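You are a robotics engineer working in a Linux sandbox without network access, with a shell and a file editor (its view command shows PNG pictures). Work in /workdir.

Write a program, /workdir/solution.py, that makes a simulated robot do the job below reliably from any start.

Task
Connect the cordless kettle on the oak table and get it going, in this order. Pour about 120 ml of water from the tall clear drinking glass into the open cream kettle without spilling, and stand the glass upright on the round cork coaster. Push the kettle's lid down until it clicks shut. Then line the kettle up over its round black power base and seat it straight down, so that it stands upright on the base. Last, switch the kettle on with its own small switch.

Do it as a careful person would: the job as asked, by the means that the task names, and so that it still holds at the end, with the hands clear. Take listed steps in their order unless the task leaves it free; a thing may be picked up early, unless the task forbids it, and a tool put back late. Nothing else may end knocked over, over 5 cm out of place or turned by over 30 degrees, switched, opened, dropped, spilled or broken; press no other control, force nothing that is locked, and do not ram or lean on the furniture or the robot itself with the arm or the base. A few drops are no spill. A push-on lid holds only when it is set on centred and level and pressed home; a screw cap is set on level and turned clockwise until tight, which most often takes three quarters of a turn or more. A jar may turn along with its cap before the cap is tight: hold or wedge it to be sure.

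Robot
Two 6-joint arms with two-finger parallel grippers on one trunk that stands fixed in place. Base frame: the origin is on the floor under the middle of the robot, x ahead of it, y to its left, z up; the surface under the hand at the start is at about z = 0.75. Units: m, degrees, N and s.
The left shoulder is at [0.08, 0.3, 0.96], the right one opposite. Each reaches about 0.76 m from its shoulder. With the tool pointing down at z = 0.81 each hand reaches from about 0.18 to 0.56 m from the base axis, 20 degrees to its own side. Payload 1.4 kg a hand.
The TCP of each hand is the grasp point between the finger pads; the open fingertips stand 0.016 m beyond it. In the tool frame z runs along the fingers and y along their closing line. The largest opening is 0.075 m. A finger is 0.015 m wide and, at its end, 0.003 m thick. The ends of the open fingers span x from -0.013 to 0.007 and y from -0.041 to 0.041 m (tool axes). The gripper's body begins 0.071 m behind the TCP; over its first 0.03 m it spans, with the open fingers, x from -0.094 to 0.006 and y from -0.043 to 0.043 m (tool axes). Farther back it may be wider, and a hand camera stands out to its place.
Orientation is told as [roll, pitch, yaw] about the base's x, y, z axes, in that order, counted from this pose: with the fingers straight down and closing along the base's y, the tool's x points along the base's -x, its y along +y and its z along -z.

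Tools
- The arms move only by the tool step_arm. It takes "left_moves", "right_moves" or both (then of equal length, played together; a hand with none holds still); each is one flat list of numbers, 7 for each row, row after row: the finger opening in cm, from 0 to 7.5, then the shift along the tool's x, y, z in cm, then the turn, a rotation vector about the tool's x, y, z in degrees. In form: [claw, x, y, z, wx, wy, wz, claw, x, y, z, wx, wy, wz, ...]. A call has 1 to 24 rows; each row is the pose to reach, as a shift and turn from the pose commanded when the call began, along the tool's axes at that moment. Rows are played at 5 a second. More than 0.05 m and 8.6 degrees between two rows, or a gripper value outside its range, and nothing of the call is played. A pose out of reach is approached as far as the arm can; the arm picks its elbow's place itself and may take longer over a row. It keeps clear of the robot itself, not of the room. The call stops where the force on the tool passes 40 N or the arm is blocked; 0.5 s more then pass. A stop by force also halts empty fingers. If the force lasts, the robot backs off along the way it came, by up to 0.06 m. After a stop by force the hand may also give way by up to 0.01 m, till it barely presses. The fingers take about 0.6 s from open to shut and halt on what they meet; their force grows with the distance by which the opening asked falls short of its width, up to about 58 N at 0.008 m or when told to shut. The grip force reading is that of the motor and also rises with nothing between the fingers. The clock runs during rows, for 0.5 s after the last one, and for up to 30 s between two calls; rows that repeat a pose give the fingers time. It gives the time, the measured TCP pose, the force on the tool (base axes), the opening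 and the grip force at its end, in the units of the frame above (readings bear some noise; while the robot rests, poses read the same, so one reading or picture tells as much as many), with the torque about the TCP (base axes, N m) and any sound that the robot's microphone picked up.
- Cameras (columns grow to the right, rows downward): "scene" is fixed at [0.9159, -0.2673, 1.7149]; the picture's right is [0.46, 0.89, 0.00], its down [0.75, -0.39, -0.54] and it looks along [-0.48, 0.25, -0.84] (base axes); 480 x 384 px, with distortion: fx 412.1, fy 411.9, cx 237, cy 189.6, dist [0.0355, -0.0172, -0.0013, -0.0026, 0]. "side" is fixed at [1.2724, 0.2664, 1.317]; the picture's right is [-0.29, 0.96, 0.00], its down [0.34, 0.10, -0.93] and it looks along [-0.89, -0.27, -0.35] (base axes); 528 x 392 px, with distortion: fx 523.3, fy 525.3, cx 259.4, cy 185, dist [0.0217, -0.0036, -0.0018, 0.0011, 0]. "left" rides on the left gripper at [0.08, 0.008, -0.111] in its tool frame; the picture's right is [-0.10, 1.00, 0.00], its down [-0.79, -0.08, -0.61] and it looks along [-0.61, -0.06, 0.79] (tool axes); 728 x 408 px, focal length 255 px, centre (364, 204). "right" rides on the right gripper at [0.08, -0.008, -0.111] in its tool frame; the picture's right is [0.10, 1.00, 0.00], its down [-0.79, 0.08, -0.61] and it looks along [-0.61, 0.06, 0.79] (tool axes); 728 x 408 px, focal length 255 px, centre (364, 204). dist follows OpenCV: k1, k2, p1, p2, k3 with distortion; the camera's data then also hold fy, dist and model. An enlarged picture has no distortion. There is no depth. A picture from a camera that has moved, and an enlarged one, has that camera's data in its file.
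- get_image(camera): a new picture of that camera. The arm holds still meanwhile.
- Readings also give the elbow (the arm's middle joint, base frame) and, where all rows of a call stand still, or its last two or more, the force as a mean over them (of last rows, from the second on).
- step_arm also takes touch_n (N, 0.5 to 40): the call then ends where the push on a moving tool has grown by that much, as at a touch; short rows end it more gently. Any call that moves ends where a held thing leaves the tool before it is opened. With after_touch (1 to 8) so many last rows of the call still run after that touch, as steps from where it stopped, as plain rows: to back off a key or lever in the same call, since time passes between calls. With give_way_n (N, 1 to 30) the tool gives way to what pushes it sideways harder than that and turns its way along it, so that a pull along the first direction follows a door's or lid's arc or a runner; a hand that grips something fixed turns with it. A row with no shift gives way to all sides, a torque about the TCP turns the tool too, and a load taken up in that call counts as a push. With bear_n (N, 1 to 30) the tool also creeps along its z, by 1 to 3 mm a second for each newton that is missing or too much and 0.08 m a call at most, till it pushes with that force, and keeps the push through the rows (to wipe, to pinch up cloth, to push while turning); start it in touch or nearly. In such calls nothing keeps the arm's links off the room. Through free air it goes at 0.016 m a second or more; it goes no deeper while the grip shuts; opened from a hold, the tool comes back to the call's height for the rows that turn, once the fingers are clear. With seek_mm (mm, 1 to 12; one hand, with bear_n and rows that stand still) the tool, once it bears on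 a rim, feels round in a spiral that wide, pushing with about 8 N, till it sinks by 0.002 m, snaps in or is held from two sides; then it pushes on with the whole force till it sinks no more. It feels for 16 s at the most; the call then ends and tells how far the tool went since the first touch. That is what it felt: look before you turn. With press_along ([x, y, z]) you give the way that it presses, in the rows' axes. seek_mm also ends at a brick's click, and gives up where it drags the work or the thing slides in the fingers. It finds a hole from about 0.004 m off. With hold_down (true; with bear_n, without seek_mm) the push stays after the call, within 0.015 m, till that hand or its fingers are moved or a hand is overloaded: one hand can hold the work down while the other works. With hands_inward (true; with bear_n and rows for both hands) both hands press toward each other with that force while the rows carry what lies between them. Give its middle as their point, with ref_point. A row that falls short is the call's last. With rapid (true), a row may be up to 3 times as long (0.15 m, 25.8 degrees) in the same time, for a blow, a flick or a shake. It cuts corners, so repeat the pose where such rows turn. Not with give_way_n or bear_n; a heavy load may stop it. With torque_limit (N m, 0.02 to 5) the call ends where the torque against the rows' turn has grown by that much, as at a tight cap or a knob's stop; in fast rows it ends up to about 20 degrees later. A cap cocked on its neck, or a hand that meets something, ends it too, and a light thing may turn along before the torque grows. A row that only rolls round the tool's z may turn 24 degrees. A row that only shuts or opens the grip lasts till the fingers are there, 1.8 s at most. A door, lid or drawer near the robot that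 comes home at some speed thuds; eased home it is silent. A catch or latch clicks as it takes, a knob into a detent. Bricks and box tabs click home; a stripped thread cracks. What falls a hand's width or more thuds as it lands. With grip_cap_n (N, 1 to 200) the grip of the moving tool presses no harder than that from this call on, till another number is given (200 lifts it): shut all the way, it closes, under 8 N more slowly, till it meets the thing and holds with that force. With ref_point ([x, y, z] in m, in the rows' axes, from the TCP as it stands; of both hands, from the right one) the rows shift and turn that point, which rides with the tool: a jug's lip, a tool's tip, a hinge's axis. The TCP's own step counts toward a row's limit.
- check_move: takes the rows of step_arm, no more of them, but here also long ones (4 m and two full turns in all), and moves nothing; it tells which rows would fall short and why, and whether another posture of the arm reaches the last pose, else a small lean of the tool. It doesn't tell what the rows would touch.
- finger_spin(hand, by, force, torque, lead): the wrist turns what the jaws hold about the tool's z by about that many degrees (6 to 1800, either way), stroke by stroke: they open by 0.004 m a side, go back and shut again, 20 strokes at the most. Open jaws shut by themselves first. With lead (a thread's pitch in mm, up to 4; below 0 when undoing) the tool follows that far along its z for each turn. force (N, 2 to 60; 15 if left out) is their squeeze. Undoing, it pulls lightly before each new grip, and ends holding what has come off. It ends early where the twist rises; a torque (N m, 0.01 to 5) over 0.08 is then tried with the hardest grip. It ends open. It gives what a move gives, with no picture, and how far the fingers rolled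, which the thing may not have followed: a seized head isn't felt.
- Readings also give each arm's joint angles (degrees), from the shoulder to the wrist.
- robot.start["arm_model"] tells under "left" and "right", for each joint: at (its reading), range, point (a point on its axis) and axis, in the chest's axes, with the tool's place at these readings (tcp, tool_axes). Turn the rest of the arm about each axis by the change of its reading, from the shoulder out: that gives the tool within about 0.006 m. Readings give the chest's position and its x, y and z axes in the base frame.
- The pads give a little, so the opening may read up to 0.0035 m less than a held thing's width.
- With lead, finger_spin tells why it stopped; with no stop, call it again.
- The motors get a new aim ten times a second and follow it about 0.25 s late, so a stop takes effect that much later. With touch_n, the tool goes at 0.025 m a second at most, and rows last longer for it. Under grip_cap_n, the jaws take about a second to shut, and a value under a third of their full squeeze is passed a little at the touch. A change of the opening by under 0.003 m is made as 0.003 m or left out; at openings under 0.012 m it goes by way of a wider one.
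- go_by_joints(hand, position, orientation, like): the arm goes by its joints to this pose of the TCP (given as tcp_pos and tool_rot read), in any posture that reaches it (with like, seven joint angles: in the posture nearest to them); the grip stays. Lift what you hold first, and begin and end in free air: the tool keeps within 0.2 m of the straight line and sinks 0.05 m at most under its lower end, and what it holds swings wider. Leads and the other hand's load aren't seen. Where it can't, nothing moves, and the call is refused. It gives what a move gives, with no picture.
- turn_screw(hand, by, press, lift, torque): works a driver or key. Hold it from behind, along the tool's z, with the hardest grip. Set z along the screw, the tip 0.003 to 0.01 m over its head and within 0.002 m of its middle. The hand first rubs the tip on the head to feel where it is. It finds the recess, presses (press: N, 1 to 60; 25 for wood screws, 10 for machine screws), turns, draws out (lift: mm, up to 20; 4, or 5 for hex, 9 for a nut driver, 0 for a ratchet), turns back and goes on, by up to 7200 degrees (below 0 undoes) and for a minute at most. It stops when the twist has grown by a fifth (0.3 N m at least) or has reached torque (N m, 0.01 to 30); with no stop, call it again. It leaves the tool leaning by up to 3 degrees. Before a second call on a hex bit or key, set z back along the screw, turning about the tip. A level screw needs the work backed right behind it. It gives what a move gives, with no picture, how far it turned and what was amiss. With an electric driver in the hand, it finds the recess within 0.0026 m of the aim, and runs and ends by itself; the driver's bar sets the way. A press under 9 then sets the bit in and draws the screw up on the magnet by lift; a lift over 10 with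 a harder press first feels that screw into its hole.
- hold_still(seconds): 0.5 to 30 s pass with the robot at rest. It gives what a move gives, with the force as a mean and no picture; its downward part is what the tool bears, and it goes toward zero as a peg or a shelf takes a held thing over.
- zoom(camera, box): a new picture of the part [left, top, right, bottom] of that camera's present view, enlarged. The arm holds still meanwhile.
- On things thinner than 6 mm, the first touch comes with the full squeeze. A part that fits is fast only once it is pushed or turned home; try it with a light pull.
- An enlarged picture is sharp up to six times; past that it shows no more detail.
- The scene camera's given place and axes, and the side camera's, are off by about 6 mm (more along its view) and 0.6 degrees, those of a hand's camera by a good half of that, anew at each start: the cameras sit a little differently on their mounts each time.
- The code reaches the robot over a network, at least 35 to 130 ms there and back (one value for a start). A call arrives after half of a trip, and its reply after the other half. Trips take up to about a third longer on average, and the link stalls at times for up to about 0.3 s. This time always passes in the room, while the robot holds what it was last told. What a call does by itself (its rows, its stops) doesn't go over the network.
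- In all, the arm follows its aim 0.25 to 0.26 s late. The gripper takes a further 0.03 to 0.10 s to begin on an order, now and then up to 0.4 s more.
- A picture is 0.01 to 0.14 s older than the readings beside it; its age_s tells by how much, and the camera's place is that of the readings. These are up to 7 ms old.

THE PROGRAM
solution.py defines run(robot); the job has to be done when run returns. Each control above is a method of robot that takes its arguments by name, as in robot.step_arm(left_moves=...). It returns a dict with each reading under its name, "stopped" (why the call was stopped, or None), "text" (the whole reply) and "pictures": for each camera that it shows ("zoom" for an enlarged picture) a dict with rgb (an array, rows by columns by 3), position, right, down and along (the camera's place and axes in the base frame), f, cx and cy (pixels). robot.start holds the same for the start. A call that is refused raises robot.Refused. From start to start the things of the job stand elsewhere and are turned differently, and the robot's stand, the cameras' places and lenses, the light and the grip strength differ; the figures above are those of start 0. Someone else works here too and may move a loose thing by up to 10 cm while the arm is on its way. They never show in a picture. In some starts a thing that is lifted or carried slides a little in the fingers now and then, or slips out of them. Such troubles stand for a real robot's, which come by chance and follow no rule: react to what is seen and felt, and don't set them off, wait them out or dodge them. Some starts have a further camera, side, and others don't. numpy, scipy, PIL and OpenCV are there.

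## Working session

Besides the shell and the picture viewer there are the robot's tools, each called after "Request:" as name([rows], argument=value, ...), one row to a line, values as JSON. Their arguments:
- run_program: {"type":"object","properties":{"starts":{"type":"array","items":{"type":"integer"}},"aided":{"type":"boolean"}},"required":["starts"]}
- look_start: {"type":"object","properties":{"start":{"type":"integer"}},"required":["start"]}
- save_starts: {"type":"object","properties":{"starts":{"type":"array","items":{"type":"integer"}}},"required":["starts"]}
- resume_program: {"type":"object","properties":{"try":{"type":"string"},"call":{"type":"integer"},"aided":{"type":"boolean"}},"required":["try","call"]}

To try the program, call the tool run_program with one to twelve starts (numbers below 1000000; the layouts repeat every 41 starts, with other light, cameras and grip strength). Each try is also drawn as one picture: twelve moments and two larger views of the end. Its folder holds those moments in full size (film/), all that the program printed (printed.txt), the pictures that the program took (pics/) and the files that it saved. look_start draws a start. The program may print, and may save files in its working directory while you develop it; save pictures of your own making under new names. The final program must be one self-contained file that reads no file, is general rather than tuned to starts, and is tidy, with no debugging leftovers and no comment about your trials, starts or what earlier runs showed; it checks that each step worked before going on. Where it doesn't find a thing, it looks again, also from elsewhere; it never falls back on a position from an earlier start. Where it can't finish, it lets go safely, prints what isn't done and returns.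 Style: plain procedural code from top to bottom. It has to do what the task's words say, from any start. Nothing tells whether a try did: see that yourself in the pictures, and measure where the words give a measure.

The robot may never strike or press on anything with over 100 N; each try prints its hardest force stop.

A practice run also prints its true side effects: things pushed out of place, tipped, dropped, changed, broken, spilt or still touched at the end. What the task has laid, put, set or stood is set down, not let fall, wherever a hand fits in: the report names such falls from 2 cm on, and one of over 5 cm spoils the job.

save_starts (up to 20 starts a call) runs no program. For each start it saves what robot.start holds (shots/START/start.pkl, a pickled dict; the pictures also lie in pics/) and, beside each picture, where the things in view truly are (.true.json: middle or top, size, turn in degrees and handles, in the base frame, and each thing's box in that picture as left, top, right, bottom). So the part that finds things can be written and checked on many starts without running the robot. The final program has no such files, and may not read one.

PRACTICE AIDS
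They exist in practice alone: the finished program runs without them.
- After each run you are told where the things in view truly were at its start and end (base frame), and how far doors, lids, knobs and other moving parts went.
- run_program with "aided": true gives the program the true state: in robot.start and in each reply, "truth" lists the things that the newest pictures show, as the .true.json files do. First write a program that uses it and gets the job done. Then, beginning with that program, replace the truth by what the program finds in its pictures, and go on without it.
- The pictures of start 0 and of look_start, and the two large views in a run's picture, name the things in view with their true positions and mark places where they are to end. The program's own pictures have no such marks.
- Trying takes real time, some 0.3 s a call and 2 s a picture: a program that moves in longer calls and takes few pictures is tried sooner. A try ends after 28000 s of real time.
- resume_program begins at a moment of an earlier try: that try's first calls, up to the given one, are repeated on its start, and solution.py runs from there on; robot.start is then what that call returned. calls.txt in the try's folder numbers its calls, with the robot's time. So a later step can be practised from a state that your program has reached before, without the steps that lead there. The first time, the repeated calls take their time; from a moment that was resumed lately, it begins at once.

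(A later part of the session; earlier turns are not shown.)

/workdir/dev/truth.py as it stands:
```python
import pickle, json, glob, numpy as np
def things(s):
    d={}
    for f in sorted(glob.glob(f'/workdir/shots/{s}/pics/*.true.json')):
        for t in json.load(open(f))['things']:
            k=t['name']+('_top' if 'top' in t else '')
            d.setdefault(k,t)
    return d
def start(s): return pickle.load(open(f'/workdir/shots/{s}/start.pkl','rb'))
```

Request:
run_program(starts=[0], aided=true)

```text
start 0: the program ran to its end; ended at 6 s after 16 calls; force stops 0; side effects: none; picture: runs/003_start0/film.png
truly, at the start (base frame, m): tall glass middle [0.517, -0.22, 0.838], turned -179.0 degrees; kettle middle [0.548, -0.017, 0.848], turned 136.0 degrees; coaster middle [0.619, -0.216, 0.753], turned 92.0 degrees; kettle lid middle [0.532, -0.002, 1.006], turned to 81.8 degrees (shut 0.0, open 82.0); kettle base top [0.431, 0.361, 0.767], turned -53.0 degrees; kettle switch middle [0.598, 0.069, 0.772], turned to 0.0 degrees (shut 0.0, open 14.0); sugar bowl lid middle [0.43, -0.36, 0.826], turned 90.0 degrees; sugar bowl middle [0.43, -0.36, 0.782], turned 90.0 degrees; kettle base middle [0.431, 0.361, 0.761], turned -53.0 degrees; kettle base cord middle [0.451, 0.4, 0.79]; kettle plug middle [0.42, 0.508, 0.89], turned 0.0 degrees; water jug middle [0.45, -0.6, 0.855], turned 120.0 degrees; upholstery button middle [0.675, -0.39, 0.758], turned 90.0 degrees; iron plug middle [0.67, 0.508, 0.89], turned 0.0 degrees; lid middle [0.71, -0.6, 0.839], turned 90.0 degrees; dial middle [0.6, -0.68, 0.798], turned to 0.0 degrees (shut 0.0, open 355.0)
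truly, at the end (base frame, m): tall glass middle [0.517, -0.22, 0.838], turned -179.0 degrees; kettle middle [0.548, -0.017, 0.848], turned 136.0 degrees; coaster middle [0.619, -0.216, 0.753], turned 92.0 degrees; kettle lid middle [0.532, -0.002, 1.006], turned to 81.8 degrees (shut 0.0, open 82.0); kettle base top [0.431, 0.361, 0.767], turned -53.0 degrees; kettle switch middle [0.598, 0.069, 0.772], turned to 0.0 degrees (shut 0.0, open 14.0); sugar bowl lid middle [0.43, -0.36, 0.826], turned 90.0 degrees; sugar bowl middle [0.43, -0.36, 0.782], turned 90.0 degrees; kettle base middle [0.431, 0.361, 0.761], turned -53.0 degrees; kettle base cord middle [0.451, 0.4, 0.79]; kettle plug middle [0.42, 0.508, 0.89], turned 0.0 degrees; water jug middle [0.45, -0.6, 0.855], turned 120.0 degrees; upholstery button middle [0.675, -0.39, 0.758], turned 90.0 degrees; iron plug middle [0.67, 0.508, 0.89], turned 0.0 degrees; iron heat dial middle [0.83, 0.185, 0.835], turned to 0.0 degrees (shut 0.0, open 270.0); upholstery button middle [0.67, -0.5, 0.758], turned 90.0 degrees
truly, parts that move: kettle lid turns from 0 (shut) to 82 (open) degrees: 81.8 at the start, 81.8 to 81.8 on the way, 81.8 at the end; kettle switch turns from 0 (shut) to 14 (open) degrees: 0 at the start, 0 to 0 on the way, 0 at the end; dial turns from 0 (shut) to 355 (open) degrees: 0 at the start, 0 to 0 on the way, 0 at the end; iron heat dial turns from 0 (shut) to 270 (open) degrees: 0 at the start, 0 to 0 on the way, 0 at the end
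0.0 degrees; no clear posture reaches the last pose from here)
{'stopped': None, 'right hand would fall short': 'row 1, 2 (row 1: joint 4 at its end (1 is at the shoulder); short by 0.296 m and 0.0 degrees; no clear posture reaches the last pose from here)'} []
== go_by_joints {'hand': 'right', 'position': [0.38, -0.25, 1.0], 'orientation': [0, -20, 15]} 2.0s
time: 4.9
left_tcp_pos: [0.3959, 0.3026, 1.0101]
left_tool_rot: [0.3, -0.3, -0.1]
left_force: [-1.0, -0.5, -0.6]
left_wrist_torque: [0.0, 0.0, -0.03]
left_grip_width: 0.0749
left_gripper_force: 0.2
left_joint angles: [-0.2, 25.0, 0.0, 66.9, 87.7, 90.3, -0.3]
left_elbow: [0.1922, 0.3, 1.1991]
right_tcp_pos: [0.3803, -0.2508, 0.9977]
right_tool_rot: [-0.1, -19.4, 14.5]
right_force: [5.9, 0.7, 2.4]
right_wrist_torque: [-0.01, 0.07, -0.08]
right_grip_width: 0.0749
right_gripper_force: 0.1
right_joint angles: [8.5, 3.1, 0.0, 97.2, 60.4, 88.1, -5.6]
right_elbow: [0.0939, -0.295, 1.2238]
chest position: [-0.0003, -0.0001, 0.9599]
chest axes: [[1.0, 0.0, 0.0], [0.0, 1.0, 0.0], [0.0, 0.0, 1.0]]
{'stopped': None, 'time': 4.9, 'chest position': [-0.0003, -0.0001, 0.9599], 'chest axes': [[1.0, 0.0, 0.0], [0.0, 1.0, 0.0], [0.0, 0.0, 1.0]]} []
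== get_image {'camera': 'right'} 1.5s
taken
{'stopped': None, 'taken': ''} ['right']
== go_by_joints {'hand': 'left', 'position': [0.42, 0.2, 1.0], 'orientation': [0, -10, -50]} 1.7s
time: 6.0
left_tcp_pos: [0.4211, 0.1998, 0.9953]
left_tool_rot: [-0.5, -9.3, -49.9]
left_force: [8.0, -2.3, 3.0]
left_wrist_torque: [0.06, 0.09, 0.05]
left_grip_width: 0.0749
left_gripper_force: 0.0
left_joint angles: [16.7, 24.7, 0.0, 69.9, 77.8, 84.5, -32.8]
left_elbow: [0.1851, 0.262, 1.2001]
right_tcp_pos: [0.3803, -0.2511, 0.9977]
right_tool_rot: [-0.1, -19.4, 14.4]
right_force: [4.9, 0.4, 1.4]
right_wrist_torque: [0.01, 0.1, -0.09]
right_grip_width: 0.0749
right_gripper_force: 0.1
right_joint angles: [8.5, 3.1, 0.0, 97.2, 60.4, 88.1, -5.6]
right_elbow: [0.0939, -0.295, 1.2238]
chest position: [-0.0003, -0.0001, 0.9599]
chest axes: [[1.0, 0.0, 0.0], [0.0, 1.0, 0.0], [0.0, 0.0, 1.0]]
{'stopped': None, 'time': 6.0, 'chest position': [-0.0003, -0.0001, 0.9599], 'chest axes': [[1.0, 0.0, 0.0], [0.0, 1.0, 0.0], [0.0, 0.0, 1.0]]} []
== get_image {'camera': 'left'} 2.7s
taken
{'stopped': None, 'taken': ''} ['left']
== zoom {'camera': 'left', 'box': [200, 50, 530, 300]} 1.4s
1.63 times; it has an f, cx and cy of its own
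{'stopped': None, '1.63 times; it has an f, cx and cy of its own': ''} ['zoom']
```

```bash
cd /workdir; ls -R runs/003_start0; cat runs/003_start0/calls.txt; cut -c1-400 runs/003_start0/printed.txt | head -120
```

```text
runs/003_start0:
calls.txt
film
film.png
log.pkl
pics
printed.txt
solution.py

runs/003_start0/film:
00_0s.png
01_0s.png
02_0s.png
03_6s.png
04_6s.png
05_6s.png
06_6s.png
07_6s.png
08_6s.png
09_6s.png
10_6s.png
11_6s.png

runs/003_start0/pics:
000_left.json
000_left.png
000_right.json
000_right.png
000_scene.json
000_scene.png
000_side.json
000_side.png
001_zoom.json
001_zoom.png
002_zoom.json
002_zoom.png
003_zoom.json
003_zoom.png
004_zoom.json
004_zoom.png
005_zoom.json
005_zoom.png
006_zoom.json
006_zoom.png
009_right.json
009_right.png
010_left.json
010_left.png
013_right.json
013_right.png
016_left.json
016_left.png
017_zoom.json
017_zoom.png
1 0.1 s zoom
2 0.2 s zoom
3 0.3 s zoom
4 0.3 s zoom
5 0.4 s zoom
6 0.5 s zoom
7 1.9 s step_arm
8 3.5 s hold_still
9 3.6 s get_image
10 3.7 s get_image
11 3.8 s check_move
12 4.9 s go_by_joints
13 5.0 s get_image
14 6.0 s go_by_joints
15 6.1 s get_image
16 6.1 s zoom
['Refused', '__class__', '__delattr__', '__dict__', '__dir__', '__doc__', '__eq__', '__firstlineno__', '__format__', '__ge__', '__getattr__', '__getattribute__', '__getstate__', '__gt__', '__hash__', '__init__', '__init_subclass__', '__le__', '__lt__', '__module__', '__ne__', '__new__', '__reduce__', '__reduce_ex__', '__repr__', '__setattr__', '__sizeof__', '__static_attributes__', '__str__', '__s
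== zoom {'camera': 'scene', 'box': [205, 160, 315, 300]} 1.7s
2.74 times; it has an f, cx and cy of its own
{'stopped': None, '2.74 times; it has an f, cx and cy of its own': ''} ['zoom']
== zoom {'camera': 'scene', 'box': [130, 220, 210, 290]} 1.4s
5.49 times; it has an f, cx and cy of its own
{'stopped': None, '5.49 times; it has an f, cx and cy of its own': ''} ['zoom']
== zoom {'camera': 'side', 'box': [140, 150, 290, 370]} 1.6s
1.79 times; it has an f, cx and cy of its own
{'stopped': None, '1.79 times; it has an f, cx and cy of its own': ''} ['zoom']
== zoom {'camera': 'side', 'box': [80, 200, 170, 320]} 1.5s
3.29 times; it has an f, cx and cy of its own
{'stopped': None, '3.29 times; it has an f, cx and cy of its own': ''} ['zoom']
== zoom {'camera': 'side', 'box': [385, 280, 515, 370]} 1.0s
4.10 times; it has an f, cx and cy of its own
{'stopped': None, '4.10 times; it has an f, cx and cy of its own': ''} ['zoom']
== zoom {'camera': 'left', 'box': [330, 30, 550, 230]} 1.4s
2.04 times; it has an f, cx and cy of its own
{'stopped': None, '2.04 times; it has an f, cx and cy of its own': ''} ['zoom']
== step_arm {'right_moves': [7.5, 0, 0, -4, 0, 0, 0, 7.5, 0, 0, -8, 0, 0, 0, 7.5, 0, 0, -12, 0, 0, 0, 7.5, 0, 0, -16, 0, 0, 0], 'left_moves': [7.5, 0, 0, -4, 0, 0, 0, 7.5, 0, 0, -8, 0, 0, 0, 7.5, 0, 0, -12, 0, 0, 0, 7.5, 0, 0, -16, 0, 0, 0]} 2.5s
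time: 1.9
left_tcp_pos: [0.3958, 0.3026, 1.01]
left_tool_rot: [0.3, -0.3, -0.1]
left_force: [-2.6, 0.8, -0.6]
left_wrist_torque: [0.01, -0.03, 0.01]
left_grip_width: 0.0749
left_gripper_force: 0.0
left_joint angles: [-0.2, 25.0, 0.0, 67.0, 87.7, 90.3, -0.3]
left_elbow: [0.1922, 0.3, 1.1991]
left hand out of reach, approached as far as the arm can: row 4 (row 4: joint 4 at its end (1 is at the shoulder); short by 0.034 m and 0.0 degrees)
right_tcp_pos: [0.409, -0.3004, 1.0107]
right_tool_rot: [0.4, -3.6, 0.1]
right_force: [-4.3, -0.8, -3.6]
right_wrist_torque: [0.02, -0.38, 0.03]
right_grip_width: 0.0749
right_gripper_force: 0.0
right_joint angles: [-0.2, 25.0, 0.0, 66.4, 85.0, 89.6, -0.3]
right_elbow: [0.1912, -0.301, 1.1989]
right hand out of reach, approached as far as the arm can: row 4 (row 4: joint 4 at its end (1 is at the shoulder); short by 0.034 m and 0.0 degrees)
left joints allow a turn about the tool's z of: [120.0, -120.0]
right joints allow a turn about the tool's z of: [120.0, -120.0]
chest position: [-0.0003, -0.0001, 0.9599]
chest axes: [[1.0, 0.0, 0.0], [0.0, 1.0, 0.0], [0.0, 0.0, 1.0]]
{'stopped': None, 'time': 1.9, 'left hand out of reach, approached as far as the arm can': 'row 4 (row 4: joint 4 at its end (1 is at the shoulder); short by 0.034 m and 0.0 degrees)', 'right hand out of reach, approached as far as the arm can': 'row 4 (row 4: joint 4 at its end (1 is at the shoulder); short by 0.034 m and 0.0 degrees)', "left joints allow a turn about the tool's z of": [120.0, -1
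== hold_still {'seconds': 1} 2.4s
time: 3.5
left_tcp_pos: [0.3958, 0.3026, 1.01]
left_tool_rot: [0.3, -0.3, -0.1]
left_force: [-2.8, -0.3, -1.3]
left_mean force: [-2.29, 0.0, -1.42]
left_wrist_torque: [0.01, -0.04, -0.01]
left_grip_width: 0.0749
left_gripper_force: 0.1
left_joint angles: [-0.2, 25.0, 0.0, 66.9, 87.7, 90.3, -0.3]
left_elbow: [0.1922, 0.3, 1.1991]
right_tcp_pos: [0.4091, -0.3004, 1.0108]
right_tool_rot: [0.4, -3.6, 0.1]
right_force: [-5.3, -1.0, -4.4]
right_mean force: [-5.52, -0.6, -3.6]
right_wrist_torque: [0.0, -0.39, 0.03]
right_grip_width: 0.0749
right_gripper_force: 0.0
right_joint angles: [-0.2, 25.0, 0.0, 66.4, 85.0, 89.6, -0.3]
right_elbow: [0.1909, -0.3001, 1.1989]
chest position: [-0.0003, -0.0001, 0.9599]
chest axes: [[1.0, 0.0, 0.0], [0.0, 1.0, 0.0], [0.0, 0.0, 1.0]]
{'stopped': None, 'time': 3.5, 'chest position': [-0.0003, -0.0001, 0.9599], 'chest axes': [[1.0, 0.0, 0.0], [0.0, 1.0, 0.0], [0.0, 0.0, 1.0]]} []
== get_image {'camera': 'right'} 1.2s
taken
{'stopped': None, 'taken': ''} ['right']
== get_image {'camera': 'left'} 1.0s
taken
{'stopped': None, 'taken': ''} ['left']
== check_move {'right_moves': [7.5, -30, 0, 0, 0, 0, 0, 7.5, -40, 0, 0, 0, 0, 0]} 0.3s
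right hand would fall short: row 1, 2 (row 1: joint 4 at its end (1 is at the shoulder); short by 0.296 m and 0.0 degrees; no clear posture reaches the last pose from here)
{'stopped': None, 'right hand would fall short': 'row 1, 2 (row 1: joint 4 at its end (1 is at the shoulder); short by 0.296 m and 0.0 degrees; no clear posture reaches the last pose from here)'} []
== go_by_joints {'hand': 'right', 'position': [0.38, -0.25, 1.0], 'orientation': [0, -20, 15]} 2.0s
time: 4.9
left_tcp_pos: [0.3959, 0.3026, 1.0101]
left_tool_rot: [0.3, -0.3, -0.1]
left_force: [-1.0, -0.5, -0.6]
left_wrist_torque: [0.0, 0.0, -0.03]
left_grip_width: 0.0749
left_gripper_force: 0.2
left_joint angles: [-0.2, 25.0, 0.0, 66.9, 87.7, 90.3, -0.3]
left_elbow: [0.1922, 0.3, 1.1991]
right_tcp_pos: [0.3803, -0.2508, 0.9977]
right_tool_rot: [-0.1, -19.4, 14.5]
right_force: [5.9, 0.7, 2.4]
right_wrist_torque: [-0.01, 0.07, -0.08]
right_grip_width: 0.0749
right_gripper_force: 0.1
right_joint angles: [8.5, 3.1, 0.0, 97.2, 60.4, 88.1, -5.6]
right_elbow: [0.0939, -0.295, 1.2238]
chest position: [-0.0003, -0.0001, 0.9599]
chest axes: [[1.0, 0.0, 0.0], [0.0, 1.0, 0.0], [0.0, 0.0, 1.0]]
{'stopped': None, 'time': 4.9, 'chest position': [-0.0003, -0.0001, 0.9599], 'chest axes': [[1.0, 0.0, 0.0], [0.0, 1.0, 0.0], [0.0, 0.0, 1.0]]} []
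== get_image {'camera': 'right'} 1.5s
taken
{'stopped': None, 'taken': ''} ['right']
== go_by_joints {'hand': 'left', 'position': [0.42, 0.2, 1.0], 'orientation': [0, -10, -50]} 1.7s
time: 6.0
left_tcp_pos: [0.4211, 0.1998, 0.9953]
left_tool_rot: [-0.5, -9.3, -49.9]
left_force: [8.0, -2.3, 3.0]
left_wrist_torque: [0.06, 0.09, 0.05]
left_grip_width: 0.0749
left_gripper_force: 0.0
left_joint angles: [16.7, 24.7, 0.0, 69.9, 77.8, 84.5, -32.8]
left_elbow: [0.1851, 0.262, 1.2001]
right_tcp_pos: [0.3803, -0.2511, 0.9977]
right_tool_rot: [-0.1, -19.4, 14.4]
right_force: [4.9, 0.4, 1.4]
right_wrist_torque: [0.01, 0.1, -0.09]
right_grip_width: 0.0749
right_gripper_force: 0.1
right_joint angles: [8.5, 3.1, 0.0, 97.2, 60.4, 88.1, -5.6]
right_elbow: [0.0939, -0.295, 1.2238]
chest position: [-0.0003, -0.0001, 0.9599]
chest axes: [[1.0, 0.0, 0.0], [0.0, 1.0, 0.0], [0.0, 0.0, 1.0]]
```

```bash
cd /workdir; cat > dev/mont.py <<'E'
import sys, cv2, numpy as np, os
def mont(files,out,W=1900,scale=1.0):
    ims=[]
    for f in files:
        im=cv2.imread(f) if isinstance(f,str) else f
        if im is None: continue
        if scale!=1: im=cv2.resize(im,None,fx=scale,fy=scale,interpolation=cv2.INTER_CUBIC if scale>1 else cv2.INTER_AREA)
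        im=im.copy()
        if isinstance(f,str): cv2.putText(im,os.path.basename(f)[:-4],(3,14),0,0.5,(0,0,255),1)
        ims.append(im)
    rows=[];cur=[];w=0
    for im in ims:
        if cur and w+im.shape[1]>W: rows.append(cur);cur=[];w=0
        cur.append(im);w+=im.shape[1]
    rows.append(cur)
    Wm=max(sum(i.shape[1] for i in r) for r in rows)
    R=[]
    for r in rows:
        h=max(i.shape[0] for i in r); a=np.zeros((h,Wm,3),np.uint8);x=0
        for i in r: a[:i.shape[0],x:x+i.shape[1]]=i;x+=i.shape[1]
        R.append(a)
    cv2.imwrite(out,np.vstack(R),[1,92])
if __name__=='__main__':
    mont(sys.argv[3:],sys.argv[1],scale=float(sys.argv[2]))
E
python3 dev/mont.py v/a.jpg 1.4 runs/003_start0/pics/00[1-6]_zoom.png runs/003_start0/pics/017_zoom.png; python3 dev/mont.py v/b.jpg 1.2 runs/003_start0/pics/0{09,10,13,16}*.png; cat runs/003_start0/pics/00[12]_zoom.json; file runs/003_start0/pics/*zoom.png
```

```text
{"position": [0.9159, -0.2673, 1.7149], "right": [0.459, 0.8885, 0.0], "down": [0.7479, -0.3863, -0.5398], "along": [-0.4796, 0.2478, -0.8418], "f": 1130.9, "cx": 176.7, "cy": 81.2, "age_s": 0.05}{"position": [0.9159, -0.2673, 1.7149], "right": [0.459, 0.8885, 0.0], "down": [0.7479, -0.3863, -0.5398], "along": [-0.4796, 0.2478, -0.8418], "f": 2263.0, "cx": 606.1, "cy": -166.7, "age_s": 0.039}bash: file: command not found
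```

View /workdir/v/a.jpg

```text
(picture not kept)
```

View /workdir/v/b.jpg

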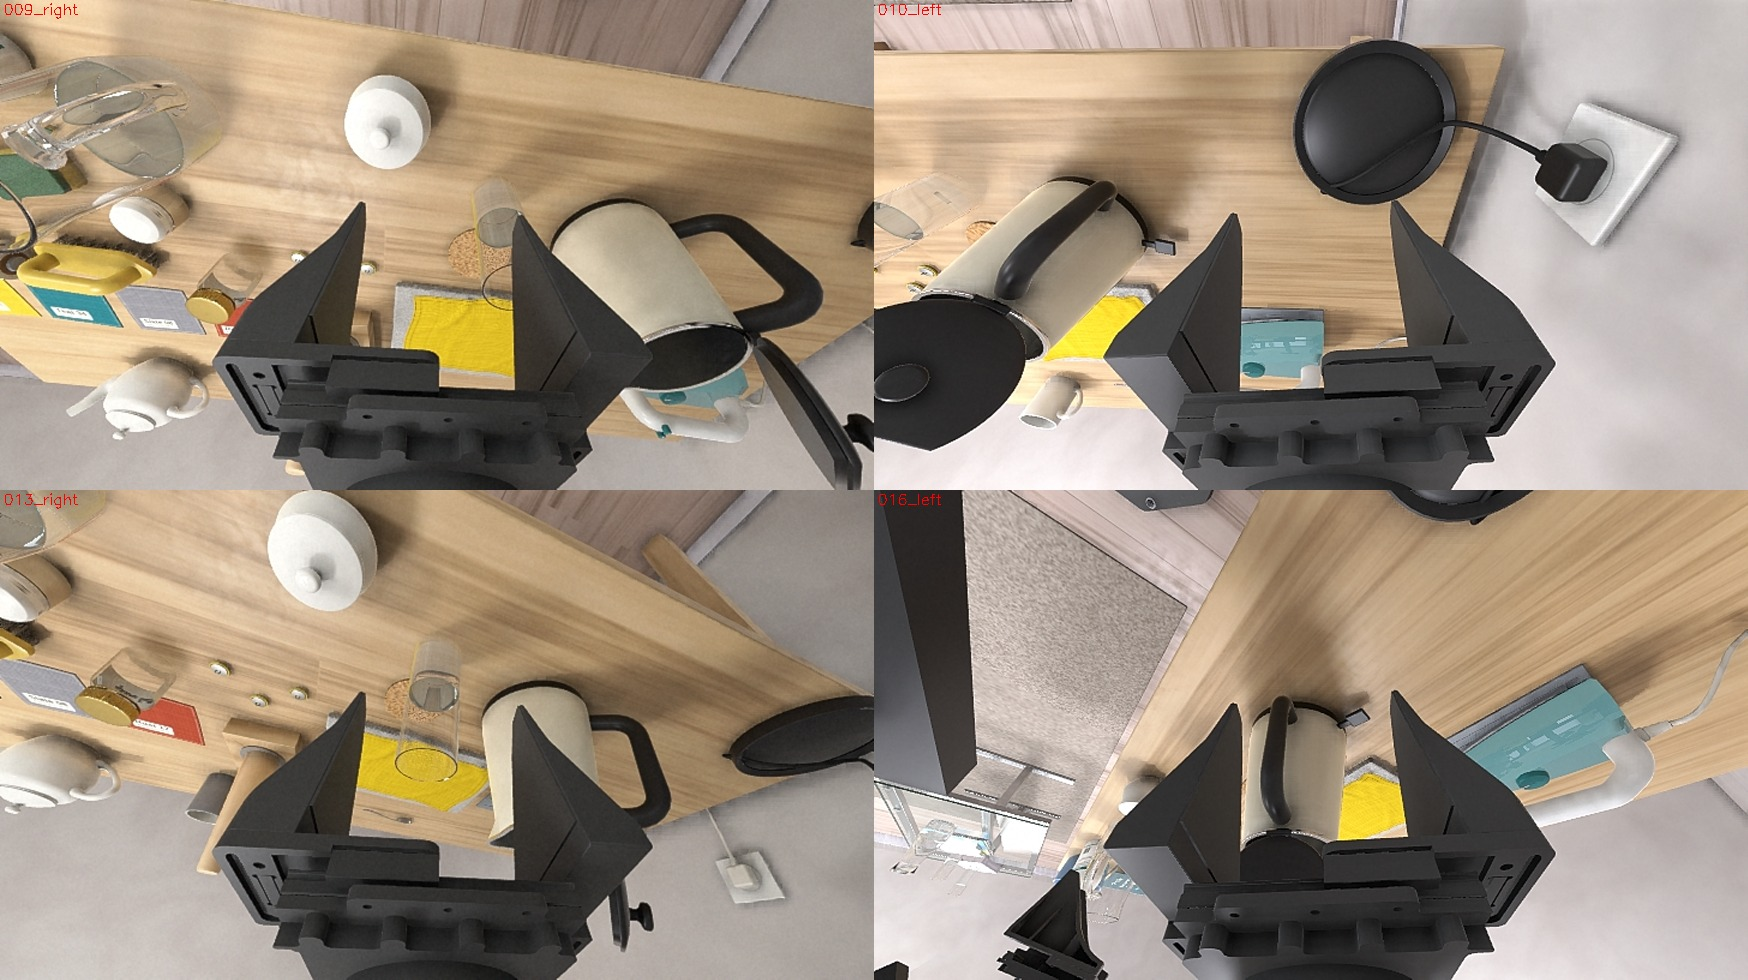

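```bash
cd /workdir; python3 - <<'E'
import pickle
log=pickle.load(open('runs/003_start0/log.pkl','rb'))
for n,kw,r in log:
    t=r.get('truth')
    print(n,kw if n!='step_arm' else '',type(t), len(t) if t else None, {k:v['rgb'].shape for k,v in r.get('pictures',{}).items()})
print(log[12][2]['truth'])
print(log[6][2].keys())
print(log[6][2]['text'][-400:])
E
python3 - <<'E'
import sys; sys.path.insert(0,'/workdir/dev')
from truth import *
for s in [0,1,12,17,32]:
    st=start(s)
    for h in ['left','right']:
        print(s,h,st['arm_model'][h])
E
```

```text
zoom {'camera': 'scene', 'box': [205, 160, 315, 300]} <class 'list'> 16 {'zoom': (384, 480, 3)}
zoom {'camera': 'scene', 'box': [130, 220, 210, 290]} <class 'list'> 16 {'zoom': (384, 480, 3)}
zoom {'camera': 'side', 'box': [140, 150, 290, 370]} <class 'list'> 16 {'zoom': (393, 528, 3)}
zoom {'camera': 'side', 'box': [80, 200, 170, 320]} <class 'list'> 16 {'zoom': (393, 528, 3)}
zoom {'camera': 'side', 'box': [385, 280, 515, 370]} <class 'list'> 16 {'zoom': (393, 528, 3)}
zoom {'camera': 'left', 'box': [330, 30, 550, 230]} <class 'list'> 16 {'zoom': (408, 728, 3)}
step_arm  <class 'list'> 14 {}
hold_still {'seconds': 1} <class 'list'> 14 {}
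get_image {'camera': 'right'} <class 'list'> 15 {'right': (408, 728, 3)}
get_image {'camera': 'left'} <class 'list'> 16 {'left': (408, 728, 3)}
check_move {'right_moves': [7.5, -30, 0, 0, 0, 0, 0, 7.5, -40, 0, 0, 0, 0, 0]} <class 'list'> 16 {}
go_by_joints {'hand': 'right', 'position': [0.38, -0.25, 1.0], 'orientation': [0, -20, 15]} <class 'list'> 15 {}
get_image {'camera': 'right'} <class 'list'> 15 {'right': (408, 728, 3)}
go_by_joints {'hand': 'left', 'position': [0.42, 0.2, 1.0], 'orientation': [0, -10, -50]} <class 'list'> 16 {}
get_image {'camera': 'left'} <class 'list'> 16 {'left': (408, 728, 3)}
zoom {'camera': 'left', 'box': [200, 50, 530, 300]} <class 'list'> 16 {'zoom': (408, 728, 3)}
[{'name': 'tall glass', 'centre': [0.517, -0.22, 0.838], 'size': [0.06, 0.06, 0.176], 'yaw': -179.0, 'tilt': 0, 'foot_top_z': [0.75, 0.926]}, {'name': 'kettle', 'centre': [0.548, -0.017, 0.848], 'size': [0.219, 0.156, 0.196], 'yaw': 136.0, 'tilt': 0, 'foot_top_z': [0.75, 0.946], 'handles': [[0.481, 0.048, 0.863]]}, {'name': 'coaster', 'centre': [0.619, -0.216, 0.753], 'size': [0.1, 0.1, 0.006], 'yaw': 92.0, 'tilt': 0, 'foot_top_z': [0.75, 0.756]}, {'name': 'kettle lid', 'centre': [0.532, -0.002, 1.006], 'handles': [[0.518, 0.013, 1.026]], 'moves': 'turns', 'axis': [-0.7, -0.72, 0.0], 'pivot': [0.527, 0.004, 0.949], 'now': 81.8, 'shut_open': [0.0, 82.0]}, {'name': 'kettle base', 'top': [0.431, 0.361, 0.767], 'size': [0.02, 0.02], 'yaw': -53.0}, {'name': 'kettle switch', 'centre': [0.598, 0.069, 0.772], 'handles': [[0.6, 0.074, 0.776]], 'moves': 'turns', 'axis': [-0.97, 0.25, 0.0], 'pivot': [0.589, 0.031, 0.772], 'now': 0.0, 'shut_open': [0.0, 14.0]}, {'name': 'sugar bowl lid', 'centre': [0.43, -0.36, 0.826], 'size': [0.078, 0.078, 0.036], 'yaw': 90.0, 'tilt': 0, 'foot_top_z': [0.808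, 0.844], 'handles': [[0.43, -0.36, 0.84]]}, {'name': 'kettle plug', 'centre': [0.42, 0.508, 0.89], 'size': [0.036, 0.04, 0.043], 'yaw': 0.0, 'tilt': 90, 'foot_top_z': [0.87, 0.91]}, {'name': 'sugar bowl', 'centre': [0.43, -0.36, 0.782], 'size': [0.089, 0.089, 0.065], 'yaw': 90.0, 'tilt': 0, 'foot_top_z': [0.75, 0.815]}, {'name': 'kettle base cord', 'centre': [0.451, 0.4, 0.79], 'corners': [[0.42, 0.496, 0.853], [0.506, 0.305, 0.76], [0.514, 0.311, 0.753], [0.42, 0.497, 0.86]], 'top_z': 0.86}, {'name': 'kettle base', 'centre': [0.431, 0.361, 0.761], 'size': [0.179, 0.179, 0.023], 'yaw': -53.0, 'tilt': 0, 'foot_top_z': [0.75, 0.773]}, {'name': 'iron plug', 'centre': [0.67, 0.508, 0.89], 'size': [0.036, 0.04, 0.043], 'yaw': 0.0, 'tilt': 90, 'foot_top_z': [0.87, 0.91]}, {'name': 'water jug', 'centre': [0.45, -0.6, 0.855], 'size': [0.175, 0.119, 0.21], 'yaw': 120.0, 'tilt': 0, 'foot_top_z': [0.75, 0.96], 'handles': [[0.41, -0.53, 0.884]]}, {'name': 'upholstery button', 'centre': [0.675, -0.39, 0.758], 'size': [0.028, 0.028, 0.017], 'yaw': 90.0, 'tilt': 0, 'foot_top_z': [0.75, 0.767]}, {'name': 'upholstery button', 'centre': [0.67, -0.5, 0.758], 'size': [0.028, 0.028, 0.017], 'yaw': 90.0, 'tilt': 0, 'foot_top_z': [0.75, 0.767]}]
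dict_keys(['stopped', 'text', 'time', 'left_tcp_pos', 'left_tool_rot', 'left_force', 'left_wrist_torque', 'left_grip_width', 'left_gripper_force', 'left_joint angles', 'left_elbow', 'left hand out of reach, approached as far as the arm can', 'right_tcp_pos', 'right_tool_rot', 'right_force', 'right_wrist_torque', 'right_grip_width', 'right_gripper_force', 'right_joint angles', 'right_elbow', 'right hand out of reach, approached as far as the arm can', "left joints allow a turn about the tool's z of", "right joints allow a turn about the tool's z of", 'chest position', 'chest axes', 'truth', 'pictures'])
0.301, 1.1989]
right hand out of reach, approached as far as the arm can: row 4 (row 4: joint 4 at its end (1 is at the shoulder); short by 0.034 m and 0.0 degrees)
left joints allow a turn about the tool's z of: [120.0, -120.0]
right joints allow a turn about the tool's z of: [120.0, -120.0]
chest position: [-0.0003, -0.0001, 0.9599]
chest axes: [[1.0, 0.0, 0.0], [0.0, 1.0, 0.0], [0.0, 0.0, 1.0]]
0 left {'at': [-0.22, 26.65, 0.0, 93.27, 59.85, 90.34, -0.27], 'range': [[-148.0, 173.0], [-88.0, 118.0], [0.0, 0.0], [2.0, 175.0], [-88.0, 88.0], [2.0, 178.0], [-118.0, 118.0]], 'point': [[0.06, 0.3, -0.0409], [0.08, 0.3001, 0.0], [0.08, 0.3001, 0.0], [0.1984, 0.3005, 0.236], [0.4407, 0.3015, 0.1658], [0.4805, 0.3016, 0.0919], [0.4411, 0.3017, 0.0565]], 'axis': [[0.0, 0.0, -1.0], [-0.0039, 1.0, 0.0], [0.0, 0.0, 0.0], [-0.0039, 1.0, 0.0], [-0.0039, 1.0, 0.0], [1.0, 0.0039, 0.004], [-0.004, -0.0059, 1.0]], 'slides': [False, False, False, False, False, False, False], 'tcp': [0.3976, 0.3025, -0.0747], 'tool_axes': [[-1.0, 0.0009, -0.004], [0.0009, 1.0, 0.0059], [0.004, 0.0059, -1.0]]}
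0 right {'at': [-0.28, 26.8, 0.0, 93.23, 59.57, 89.62, -0.27], 'range': [[-148.0, 173.0], [-88.0, 118.0], [0.0, 0.0], [2.0, 175.0], [-88.0, 88.0], [2.0, 178.0], [-118.0, 118.0]], 'point': [[0.06, -0.3, -0.0409], [0.08, -0.3001, 0.0], [0.08, -0.3001, 0.0], [0.199, -0.3006, 0.2356], [0.4412, -0.3018, 0.165], [0.4812, -0.302, 0.0913], [0.4419, -0.3016, 0.0557]], 'axis': [[0.0, 0.0, 1.0], [0.0048, 1.0, 0.0], [0.0, 0.0, 0.0], [0.0048, 1.0, 0.0], [0.0048, 1.0, 0.0], [-1.0, 0.0048, -0.007], [0.007, 0.0065, -1.0]], 'slides': [False, False, False, False, False, False, False], 'tcp': [0.3988, -0.3008, -0.0756], 'tool_axes': [[-1.0, 0.0001, -0.007], [0.0001, 1.0, 0.0065], [0.007, 0.0065, -1.0]]}
1 left {'at': [-0.22, 26.5, 0.0, 93.08, 59.89, 89.58, -0.24], 'range': [[-148.0, 173.0], [-88.0, 118.0], [0.0, 0.0], [2.0, 175.0], [-88.0, 88.0], [2.0, 178.0], [-118.0, 118.0]], 'point': [[0.06, 0.3, -0.0409], [0.08, 0.3001, 0.0], [0.08, 0.3001, 0.0], [0.1978, 0.3005, 0.2363], [0.4405, 0.3014, 0.1675], [0.4807, 0.3016, 0.0938], [0.4415, 0.3012, 0.0582]], 'axis': [[0.0, 0.0, -1.0], [-0.0039, 1.0, 0.0], [0.0, 0.0, 0.0], [-0.0039, 1.0, 0.0], [-0.0039, 1.0, 0.0], [1.0, 0.0039, 0.0092], [-0.0092, 0.0074, 0.9999]], 'slides': [False, False, False, False, False, False, False], 'tcp': [0.3987, 0.3003, -0.0732], 'tool_axes': [[-1.0, 0.0004, -0.0092], [0.0004, 1.0, -0.0074], [0.0092, -0.0074, -0.9999]]}
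1 right {'at': [-0.26, 26.68, 0.0, 93.24, 59.55, 90.27, -0.18], 'range': [[-148.0, 173.0], [-88.0, 118.0], [0.0, 0.0], [2.0, 175.0], [-88.0, 88.0], [2.0, 178.0], [-118.0, 118.0]], 'point': [[0.06, -0.3, -0.0409], [0.08, -0.3001, 0.0], [0.08, -0.3001, 0.0], [0.1985, -0.3006, 0.2359], [0.4408, -0.3017, 0.1657], [0.481, -0.3019, 0.0921], [0.4418, -0.3019, 0.0564]], 'axis': [[0.0, 0.0, 1.0], [0.0046, 1.0, 0.0], [0.0, 0.0, 0.0], [0.0046, 1.0, 0.0], [0.0046, 1.0, 0.0], [-0.9999, 0.0046, -0.0093], [0.0092, -0.0047, -0.9999]], 'slides': [False, False, False, False, False, False, False], 'tcp': [0.399, -0.3025, -0.075], 'tool_axes': [[-1.0, 0.0014, -0.0092], [0.0015, 1.0, -0.0047], [0.0092, -0.0047, -0.9999]]}
12 left {'at': [0.23, 26.64, 0.0, 93.19, 60.16, 90.28, -0.25], 'range': [[-148.0, 173.0], [-88.0, 118.0], [0.0, 0.0], [2.0, 175.0], [-88.0, 88.0], [2.0, 178.0], [-118.0, 118.0]], 'point': [[0.06, 0.3, -0.0409], [0.08, 0.2999, 0.0], [0.08, 0.2999, 0.0], [0.1984, 0.2994, 0.236], [0.4408, 0.2984, 0.1662], [0.4803, 0.2983, 0.0922], [0.4408, 0.2986, 0.0569]], 'axis': [[0.0, 0.0, -1.0], [0.0041, 1.0, 0.0], [0.0, 0.0, 0.0], [0.0041, 1.0, 0.0], [0.0041, 1.0, 0.0], [1.0, -0.0041, 0.0002], [-0.0002, -0.005, 1.0]], 'slides': [False, False, False, False, False, False, False], 'tcp': [0.3968, 0.2996, -0.0742], 'tool_axes': [[-1.0, 0.0084, -0.0002], [0.0084, 1.0, 0.005], [0.0002, 0.005, -1.0]]}
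12 right {'at': [-44.19, 26.85, 0.0, 92.44, 60.23, 90.38, -44.17], 'range': [[-148.0, 173.0], [-88.0, 118.0], [0.0, 0.0], [2.0, 175.0], [-88.0, 88.0], [2.0, 178.0], [-118.0, 118.0]], 'point': [[0.06, -0.3, -0.0409], [0.0744, -0.3139, 0.0], [0.0744, -0.3139, 0.0], [0.1599, -0.397, 0.2355], [0.3341, -0.5664, 0.168], [0.3629, -0.5944, 0.0944], [0.3346, -0.5672, 0.0587]], 'axis': [[0.0, 0.0, 1.0], [0.697, 0.7171, 0.0], [0.0, 0.0, 0.0], [0.697, 0.7171, 0.0], [0.697, 0.7171, 0.0], [-0.7171, 0.697, -0.0084], [0.0014, -0.0107, -0.9999]], 'slides': [False, False, False, False, False, False, False], 'tcp': [0.2908, -0.5686, -0.0723], 'tool_axes': [[-1.0, 0.0003, -0.0014], [0.0004, 0.9999, -0.0107], [0.0014, -0.0107, -0.9999]]}
17 left {'at': [-0.31, 26.68, 0.0, 93.31, 59.79, 89.66, -0.24], 'range': [[-148.0, 173.0], [-88.0, 118.0], [0.0, 0.0], [2.0, 175.0], [-88.0, 88.0], [2.0, 178.0], [-118.0, 118.0]], 'point': [[0.06, 0.3, -0.0409], [0.08, 0.3001, 0.0], [0.08, 0.3001, 0.0], [0.1985, 0.3007, 0.2359], [0.4407, 0.302, 0.1654], [0.4805, 0.3023, 0.0916], [0.4411, 0.3018, 0.0561]], 'axis': [[0.0, 0.0, -1.0], [-0.0054, 1.0, 0.0], [0.0, 0.0, 0.0], [-0.0054, 1.0, 0.0], [-0.0054, 1.0, 0.0], [1.0, 0.0054, 0.0038], [-0.0039, 0.006, 1.0]], 'slides': [False, False, False, False, False, False, False], 'tcp': [0.3977, 0.301, -0.0751], 'tool_axes': [[-1.0, -0.0012, -0.0038], [-0.0012, 1.0, -0.006], [0.0039, -0.006, -1.0]]}
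17 right {'at': [-0.23, 52.23, 0.0, 53.19, 74.49, 89.48, -0.31], 'range': [[-148.0, 173.0], [-88.0, 118.0], [0.0, 0.0], [2.0, 175.0], [-88.0, 88.0], [2.0, 178.0], [-118.0, 118.0]], 'point': [[0.06, -0.3, -0.0409], [0.08, -0.3001, 0.0], [0.08, -0.3001, 0.0], [0.2887, -0.3009, 0.1617], [0.5408, -0.3019, 0.1544], [0.5804, -0.3021, 0.0805], [0.541, -0.3016, 0.0451]], 'axis': [[0.0, 0.0, 1.0], [0.004, 1.0, 0.0], [0.0, 0.0, 0.0], [0.004, 1.0, 0.0], [0.004, 1.0, 0.0], [-1.0, 0.004, -0.0017], [0.0017, 0.0091, -1.0]], 'slides': [False, False, False, False, False, False, False], 'tcp': [0.4972, -0.3005, -0.0859], 'tool_axes': [[-1.0, -0.0015, -0.0017], [-0.0015, 1.0, 0.0091], [0.0017, 0.0091, -1.0]]}
32 left {'at': [0.28, 26.69, 0.0, 92.98, 60.54, 90.36, -0.33], 'range': [[-148.0, 173.0], [-88.0, 118.0], [0.0, 0.0], [2.0, 175.0], [-88.0, 88.0], [2.0, 178.0], [-118.0, 118.0]], 'point': [[0.06, 0.3, -0.0409], [0.08, 0.2999, 0.0], [0.08, 0.2999, 0.0], [0.1986, 0.2993, 0.2359], [0.4412, 0.2981, 0.1667], [0.4804, 0.2979, 0.0925], [0.4407, 0.2983, 0.0574]], 'axis': [[0.0, 0.0, -1.0], [0.005, 1.0, 0.0], [0.0, 0.0, 0.0], [0.005, 1.0, 0.0], [0.005, 1.0, 0.0], [1.0, -0.005, -0.0039], [0.0038, -0.0063, 1.0]], 'slides': [False, False, False, False, False, False, False], 'tcp': [0.3962, 0.2996, -0.0734], 'tool_axes': [[-0.9999, 0.0107, 0.0039], [0.0107, 0.9999, 0.0063], [-0.0038, 0.0063, -1.0]]}
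32 right {'at': [-50.89, 25.55, 0.0, 93.32, 60.14, 90.42, -50.78], 'range': [[-148.0, 173.0], [-88.0, 118.0], [0.0, 0.0], [2.0, 175.0], [-88.0, 88.0], [2.0, 178.0], [-118.0, 118.0]], 'point': [[0.06, -0.3, -0.0409], [0.0726, -0.3155, 0.0], [0.0726, -0.3155, 0.0], [0.1445, -0.4039, 0.2382], [0.2981, -0.5928, 0.1724], [0.3238, -0.6244, 0.0991], [0.2991, -0.5944, 0.0631]], 'axis': [[0.0, 0.0, 1.0], [0.7759, 0.6309, 0.0], [0.0, 0.0, 0.0], [0.7759, 0.6309, 0.0], [0.7759, 0.6309, 0.0], [-0.6308, 0.7758, -0.0172], [0.0051, -0.0179, -0.9998]], 'slides': [False, False, False, False, False, False, False], 'tcp': [0.2557, -0.5967, -0.0681], 'tool_axes': [[-1.0, 0.0018, -0.0052], [0.0019, 0.9998, -0.0179], [0.0051, -0.0179, -0.9998]]}
```

```bash
cd /workdir; cat > dev/kin.py <<'E'
import numpy as np
from scipy.spatial.transform import Rotation

TABLE = 0.75
UP = np.array([0.0, 0.0, 1.0])
SIDE = {"left": 1.0, "right": -1.0}
TOOL_DOWN = np.diag([-1.0, 1.0, -1.0])
UPPER, FORE, FORE_BEND, WRIST = 0.264, 0.25224, np.radians(13.76), 0.074
TCP_FROM_WRIST = np.array([0.0442, 0.0, 0.1664])
LOW = np.radians([-148, -88, 2, -88, -88, -118])
HIGH = np.radians([148, 118, 175, 88, 88, 118])


def unit(v):
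    return np.asarray(v, float) / np.linalg.norm(v, axis=-1, keepdims=True)


def turn(vector):
    return Rotation.from_rotvec(vector).as_matrix()


def turn_of(matrix):
    return Rotation.from_matrix(matrix).as_rotvec()


def rx(a):
    c, s = np.cos(a), np.sin(a)
    return np.array([[1, 0, 0], [0, c, -s], [0, s, c]])


def ry(a):
    c, s = np.cos(a), np.sin(a)
    return np.array([[c, 0, s], [0, 1, 0], [-s, 0, c]])


def rz(a):
    c, s = np.cos(a), np.sin(a)
    return np.array([[c, -s, 0], [s, c, 0], [0, 0, 1]])


def wrap(a):
    return (a + np.pi) % (2 * np.pi) - np.pi


def pose(position, axes=np.eye(3)):
    T = np.eye(4)
    T[:3, :3], T[:3, 3] = axes, position
    return T


def inverse(T):
    return pose(-T[:3, :3].T @ T[:3, 3], T[:3, :3].T)


def apply(T, points):
    return np.asarray(points) @ T[:3, :3].T + T[:3, 3]


def read_pose(reply, hand):
    axes = Rotation.from_euler("xyz", reply[hand + "_tool_rot"], degrees=True).as_matrix()
    return pose(reply[hand + "_tcp_pos"], axes @ TOOL_DOWN)


def read_joints(reply, hand):
    q, s = np.radians(reply[hand + "_joint angles"]), SIDE[hand]
    return np.array([-s * q[0], q[1], q[3], q[4], s * (q[5] - np.pi / 2), -s * q[6]])


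def chain(hand, q):
    """Shoulder, elbow, wrist pitch joint, wrist centre, and the pose of the TCP."""
    swing = rz(q[0])
    shoulder = np.array([0.06, 0.3 * SIDE[hand], 0.96]) + 0.02 * swing[:, 0]
    elbow = shoulder + UPPER * (swing @ ry(q[1]))[:, 2]
    knuckle = elbow + FORE * (swing @ ry(q[1] + q[2] - FORE_BEND))[:, 2]
    link = swing @ ry(q[1] + q[2] + q[3])
    wrist = knuckle + WRIST * link[:, 2]
    axes = link @ rx(-q[4]) @ rz(q[5])
    return np.array([shoulder, elbow, knuckle, wrist]), pose(wrist + axes @ TCP_FROM_WRIST, axes)


def solve_arm(hand, T):
    """The joint angles (elbow up) that put the TCP at T, or None if it is out of reach."""
    axes = T[:3, :3]
    w = T[:3, 3] - axes @ TCP_FROM_WRIST - [0.06, 0.3 * SIDE[hand], 0.96]
    swing = np.arctan2(w[1], w[0])
    local = rz(-swing) @ axes
    side = np.arcsin(np.clip(local[1, 2], -1, 1))
    pitch = np.arctan2(local[0, 2], local[2, 2]) % (2 * np.pi)
    rest = (ry(pitch) @ rx(-side)).T @ local
    out, up = np.hypot(w[0], w[1]) - 0.02 - WRIST * np.sin(pitch), w[2] - WRIST * np.cos(pitch)
    c = (out ** 2 + up ** 2 - UPPER ** 2 - FORE ** 2) / (2 * UPPER * FORE)
    if abs(c) > 1:
        return None
    bend = np.arccos(c)
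    lift = np.arctan2(out, up) - np.arctan2(FORE * np.sin(bend), UPPER + FORE * np.cos(bend))
    return np.array([swing, lift, bend + FORE_BEND, wrap(pitch - lift - bend - FORE_BEND), side,
                     np.arctan2(rest[1, 0], rest[0, 0])])
E
python3 - <<'E'
import sys; sys.path.insert(0,'dev')
from kin import *; from truth import *
import pickle
np.set_printoptions(precision=4,suppress=True,linewidth=200)
log=pickle.load(open('runs/003_start0/log.pkl','rb'))
for r in [start(0),start(12),start(32),log[6][2],log[13][2]]:
    for h in SIDE:
        T=read_pose(r,h); q=read_joints(r,h); P,T2=chain(h,q)
        print(h,(T2[:3,3]-T[:3,3])*1000,np.degrees(turn_of(T.T[:3,:3]@T2[:3,:3])),np.degrees(solve_arm(h,T)-q))
for h in SIDE:
  for r,p in [(start(0),start(0)['pictures'][h]),(start(5),start(5)['pictures'][h]),(log[13][2],log[12 if h=='right' else 14][2]['pictures'][h])]:
    T=read_pose(r,h); C=pose(p['position'],np.array([p['right'],p['down'],p['along']]).T)
    print(h,(inverse(T)@C)[:3].ravel(),p['f'],p['cx'],p['cy'],p.get('dist'))
print([ (s,start(s)['pictures']['left']['f'],start(s)['pictures']['left']['rgb'].shape[:2],start(s)['pictures']['scene']['rgb'].shape[:2],start(s)['pictures']['side']['rgb'].shape[:2]) for s in range(0,40,3)])
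E
```

```text
left [-0.0395 -0.319   0.1131] [-0.0016 -0.0984 -0.0005] [ 0.0484  0.1077 -0.1161  0.1066 -0.0012  0.0484]
right [-0.0128 -0.1431 -0.0994] [ 0.0021 -0.0021 -0.    ] [ 0.0206 -0.0016 -0.0207  0.0243  0.0019  0.0206]
left [-0.1697  0.2512  0.0638] [ 0.      0.0016 -0.1   ] [-0.0493  0.0387 -0.0427  0.0027 -0.      0.0507]
right [-0.1245 -0.4213  0.3895] [ 0.1051 -0.0513  0.0017] [ 0.0411  0.0798 -0.0191  0.0495  0.0392  0.0401]
left [-0.074   0.0332 -0.3613] [0.0011 0.0021 0.    ] [-0.0054 -0.0081 -0.0737  0.0797  0.001  -0.0054]
right [ 0.0604 -0.2115 -0.4037] [ 0.0278 -0.0221  0.001 ] [ 0.013  -0.0338 -0.0419  0.1113  0.0002  0.0122]
left [-0.2293 -0.3259  0.0503] [-0.0016  0.0016  0.    ] [ 0.0498  0.0566 -0.0708  0.0124 -0.0018  0.0498]
right [-0.0516  0.1122 -0.1404] [ 0.0188 -0.002  -0.0006] [-0.025   0.0245 -0.0679  0.0458  0.0204 -0.0244]
left [-0.12    0.1325 -0.0166] [-0.035  -0.0605 -0.072 ] [-0.0225  0.108  -0.1583  0.1182  0.0063  0.0562]
right [-0.0245  0.1851 -0.3406] [-0.0441  0.0103 -0.0327] [-0.0162 -0.009  -0.066   0.061  -0.0375  0.0179]
left [-0.0969 -0.7874 -0.6089  0.0804  0.9953 -0.0771 -0.0585  0.0072 -0.001  -0.6117  0.7911 -0.1101] 254.7 364.0 204.0 None
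left [-0.0971 -0.7872 -0.609   0.0803  0.9953 -0.0769 -0.0593  0.0077 -0.0001 -0.6119  0.7909 -0.1101] 254.7 364.0 204.0 None
left [-0.0975 -0.7873 -0.6088  0.0801  0.9952 -0.0774 -0.0594  0.0077 -0.0003 -0.6118  0.791  -0.1099] 254.7 364.0 204.0 None
right [ 0.0973 -0.7875 -0.6087  0.0809  0.9952  0.077   0.0594 -0.0091  0.0002 -0.6115  0.7913 -0.1111] 254.7 364.0 204.0 None
right [ 0.0977 -0.7873 -0.6088  0.0816  0.9952  0.0771  0.0599 -0.0082 -0.0002 -0.6117  0.7912 -0.1112] 254.7 364.0 204.0 None
right [ 0.098  -0.7876 -0.6084  0.081   0.9952  0.077   0.0606 -0.0086 -0.0008 -0.6114  0.7913 -0.1115] 254.7 364.0 204.0 None
[(0, 254.7, (408, 728), (384, 480), (392, 528)), (3, 254.7, (408, 728), (384, 480), (392, 528)), (6, 254.7, (408, 728), (384, 480), (392, 528)), (9, 254.7, (408, 728), (384, 480), (392, 528)), (12, 254.7, (408, 728), (384, 480), (392, 528)), (15, 254.7, (408, 728), (384, 480), (392, 528)), (18, 254.7, (408, 728), (384, 480), (392, 528)), (21, 254.7, (408, 728), (384, 480), (392, 528)), (24, 254.7, (408, 728), (384, 480), (392, 528)), (27, 254.7, (408, 728), (384, 480), (392, 528)), (30, 254.7, (408, 728), (384, 480), (392, 528)), (33, 254.7, (408, 728), (384, 480), (392, 528)), (36, 254.7, (408, 728), (384, 480), (392, 528)), (39, 254.7, (408, 728), (384, 480), (392, 528))]
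```

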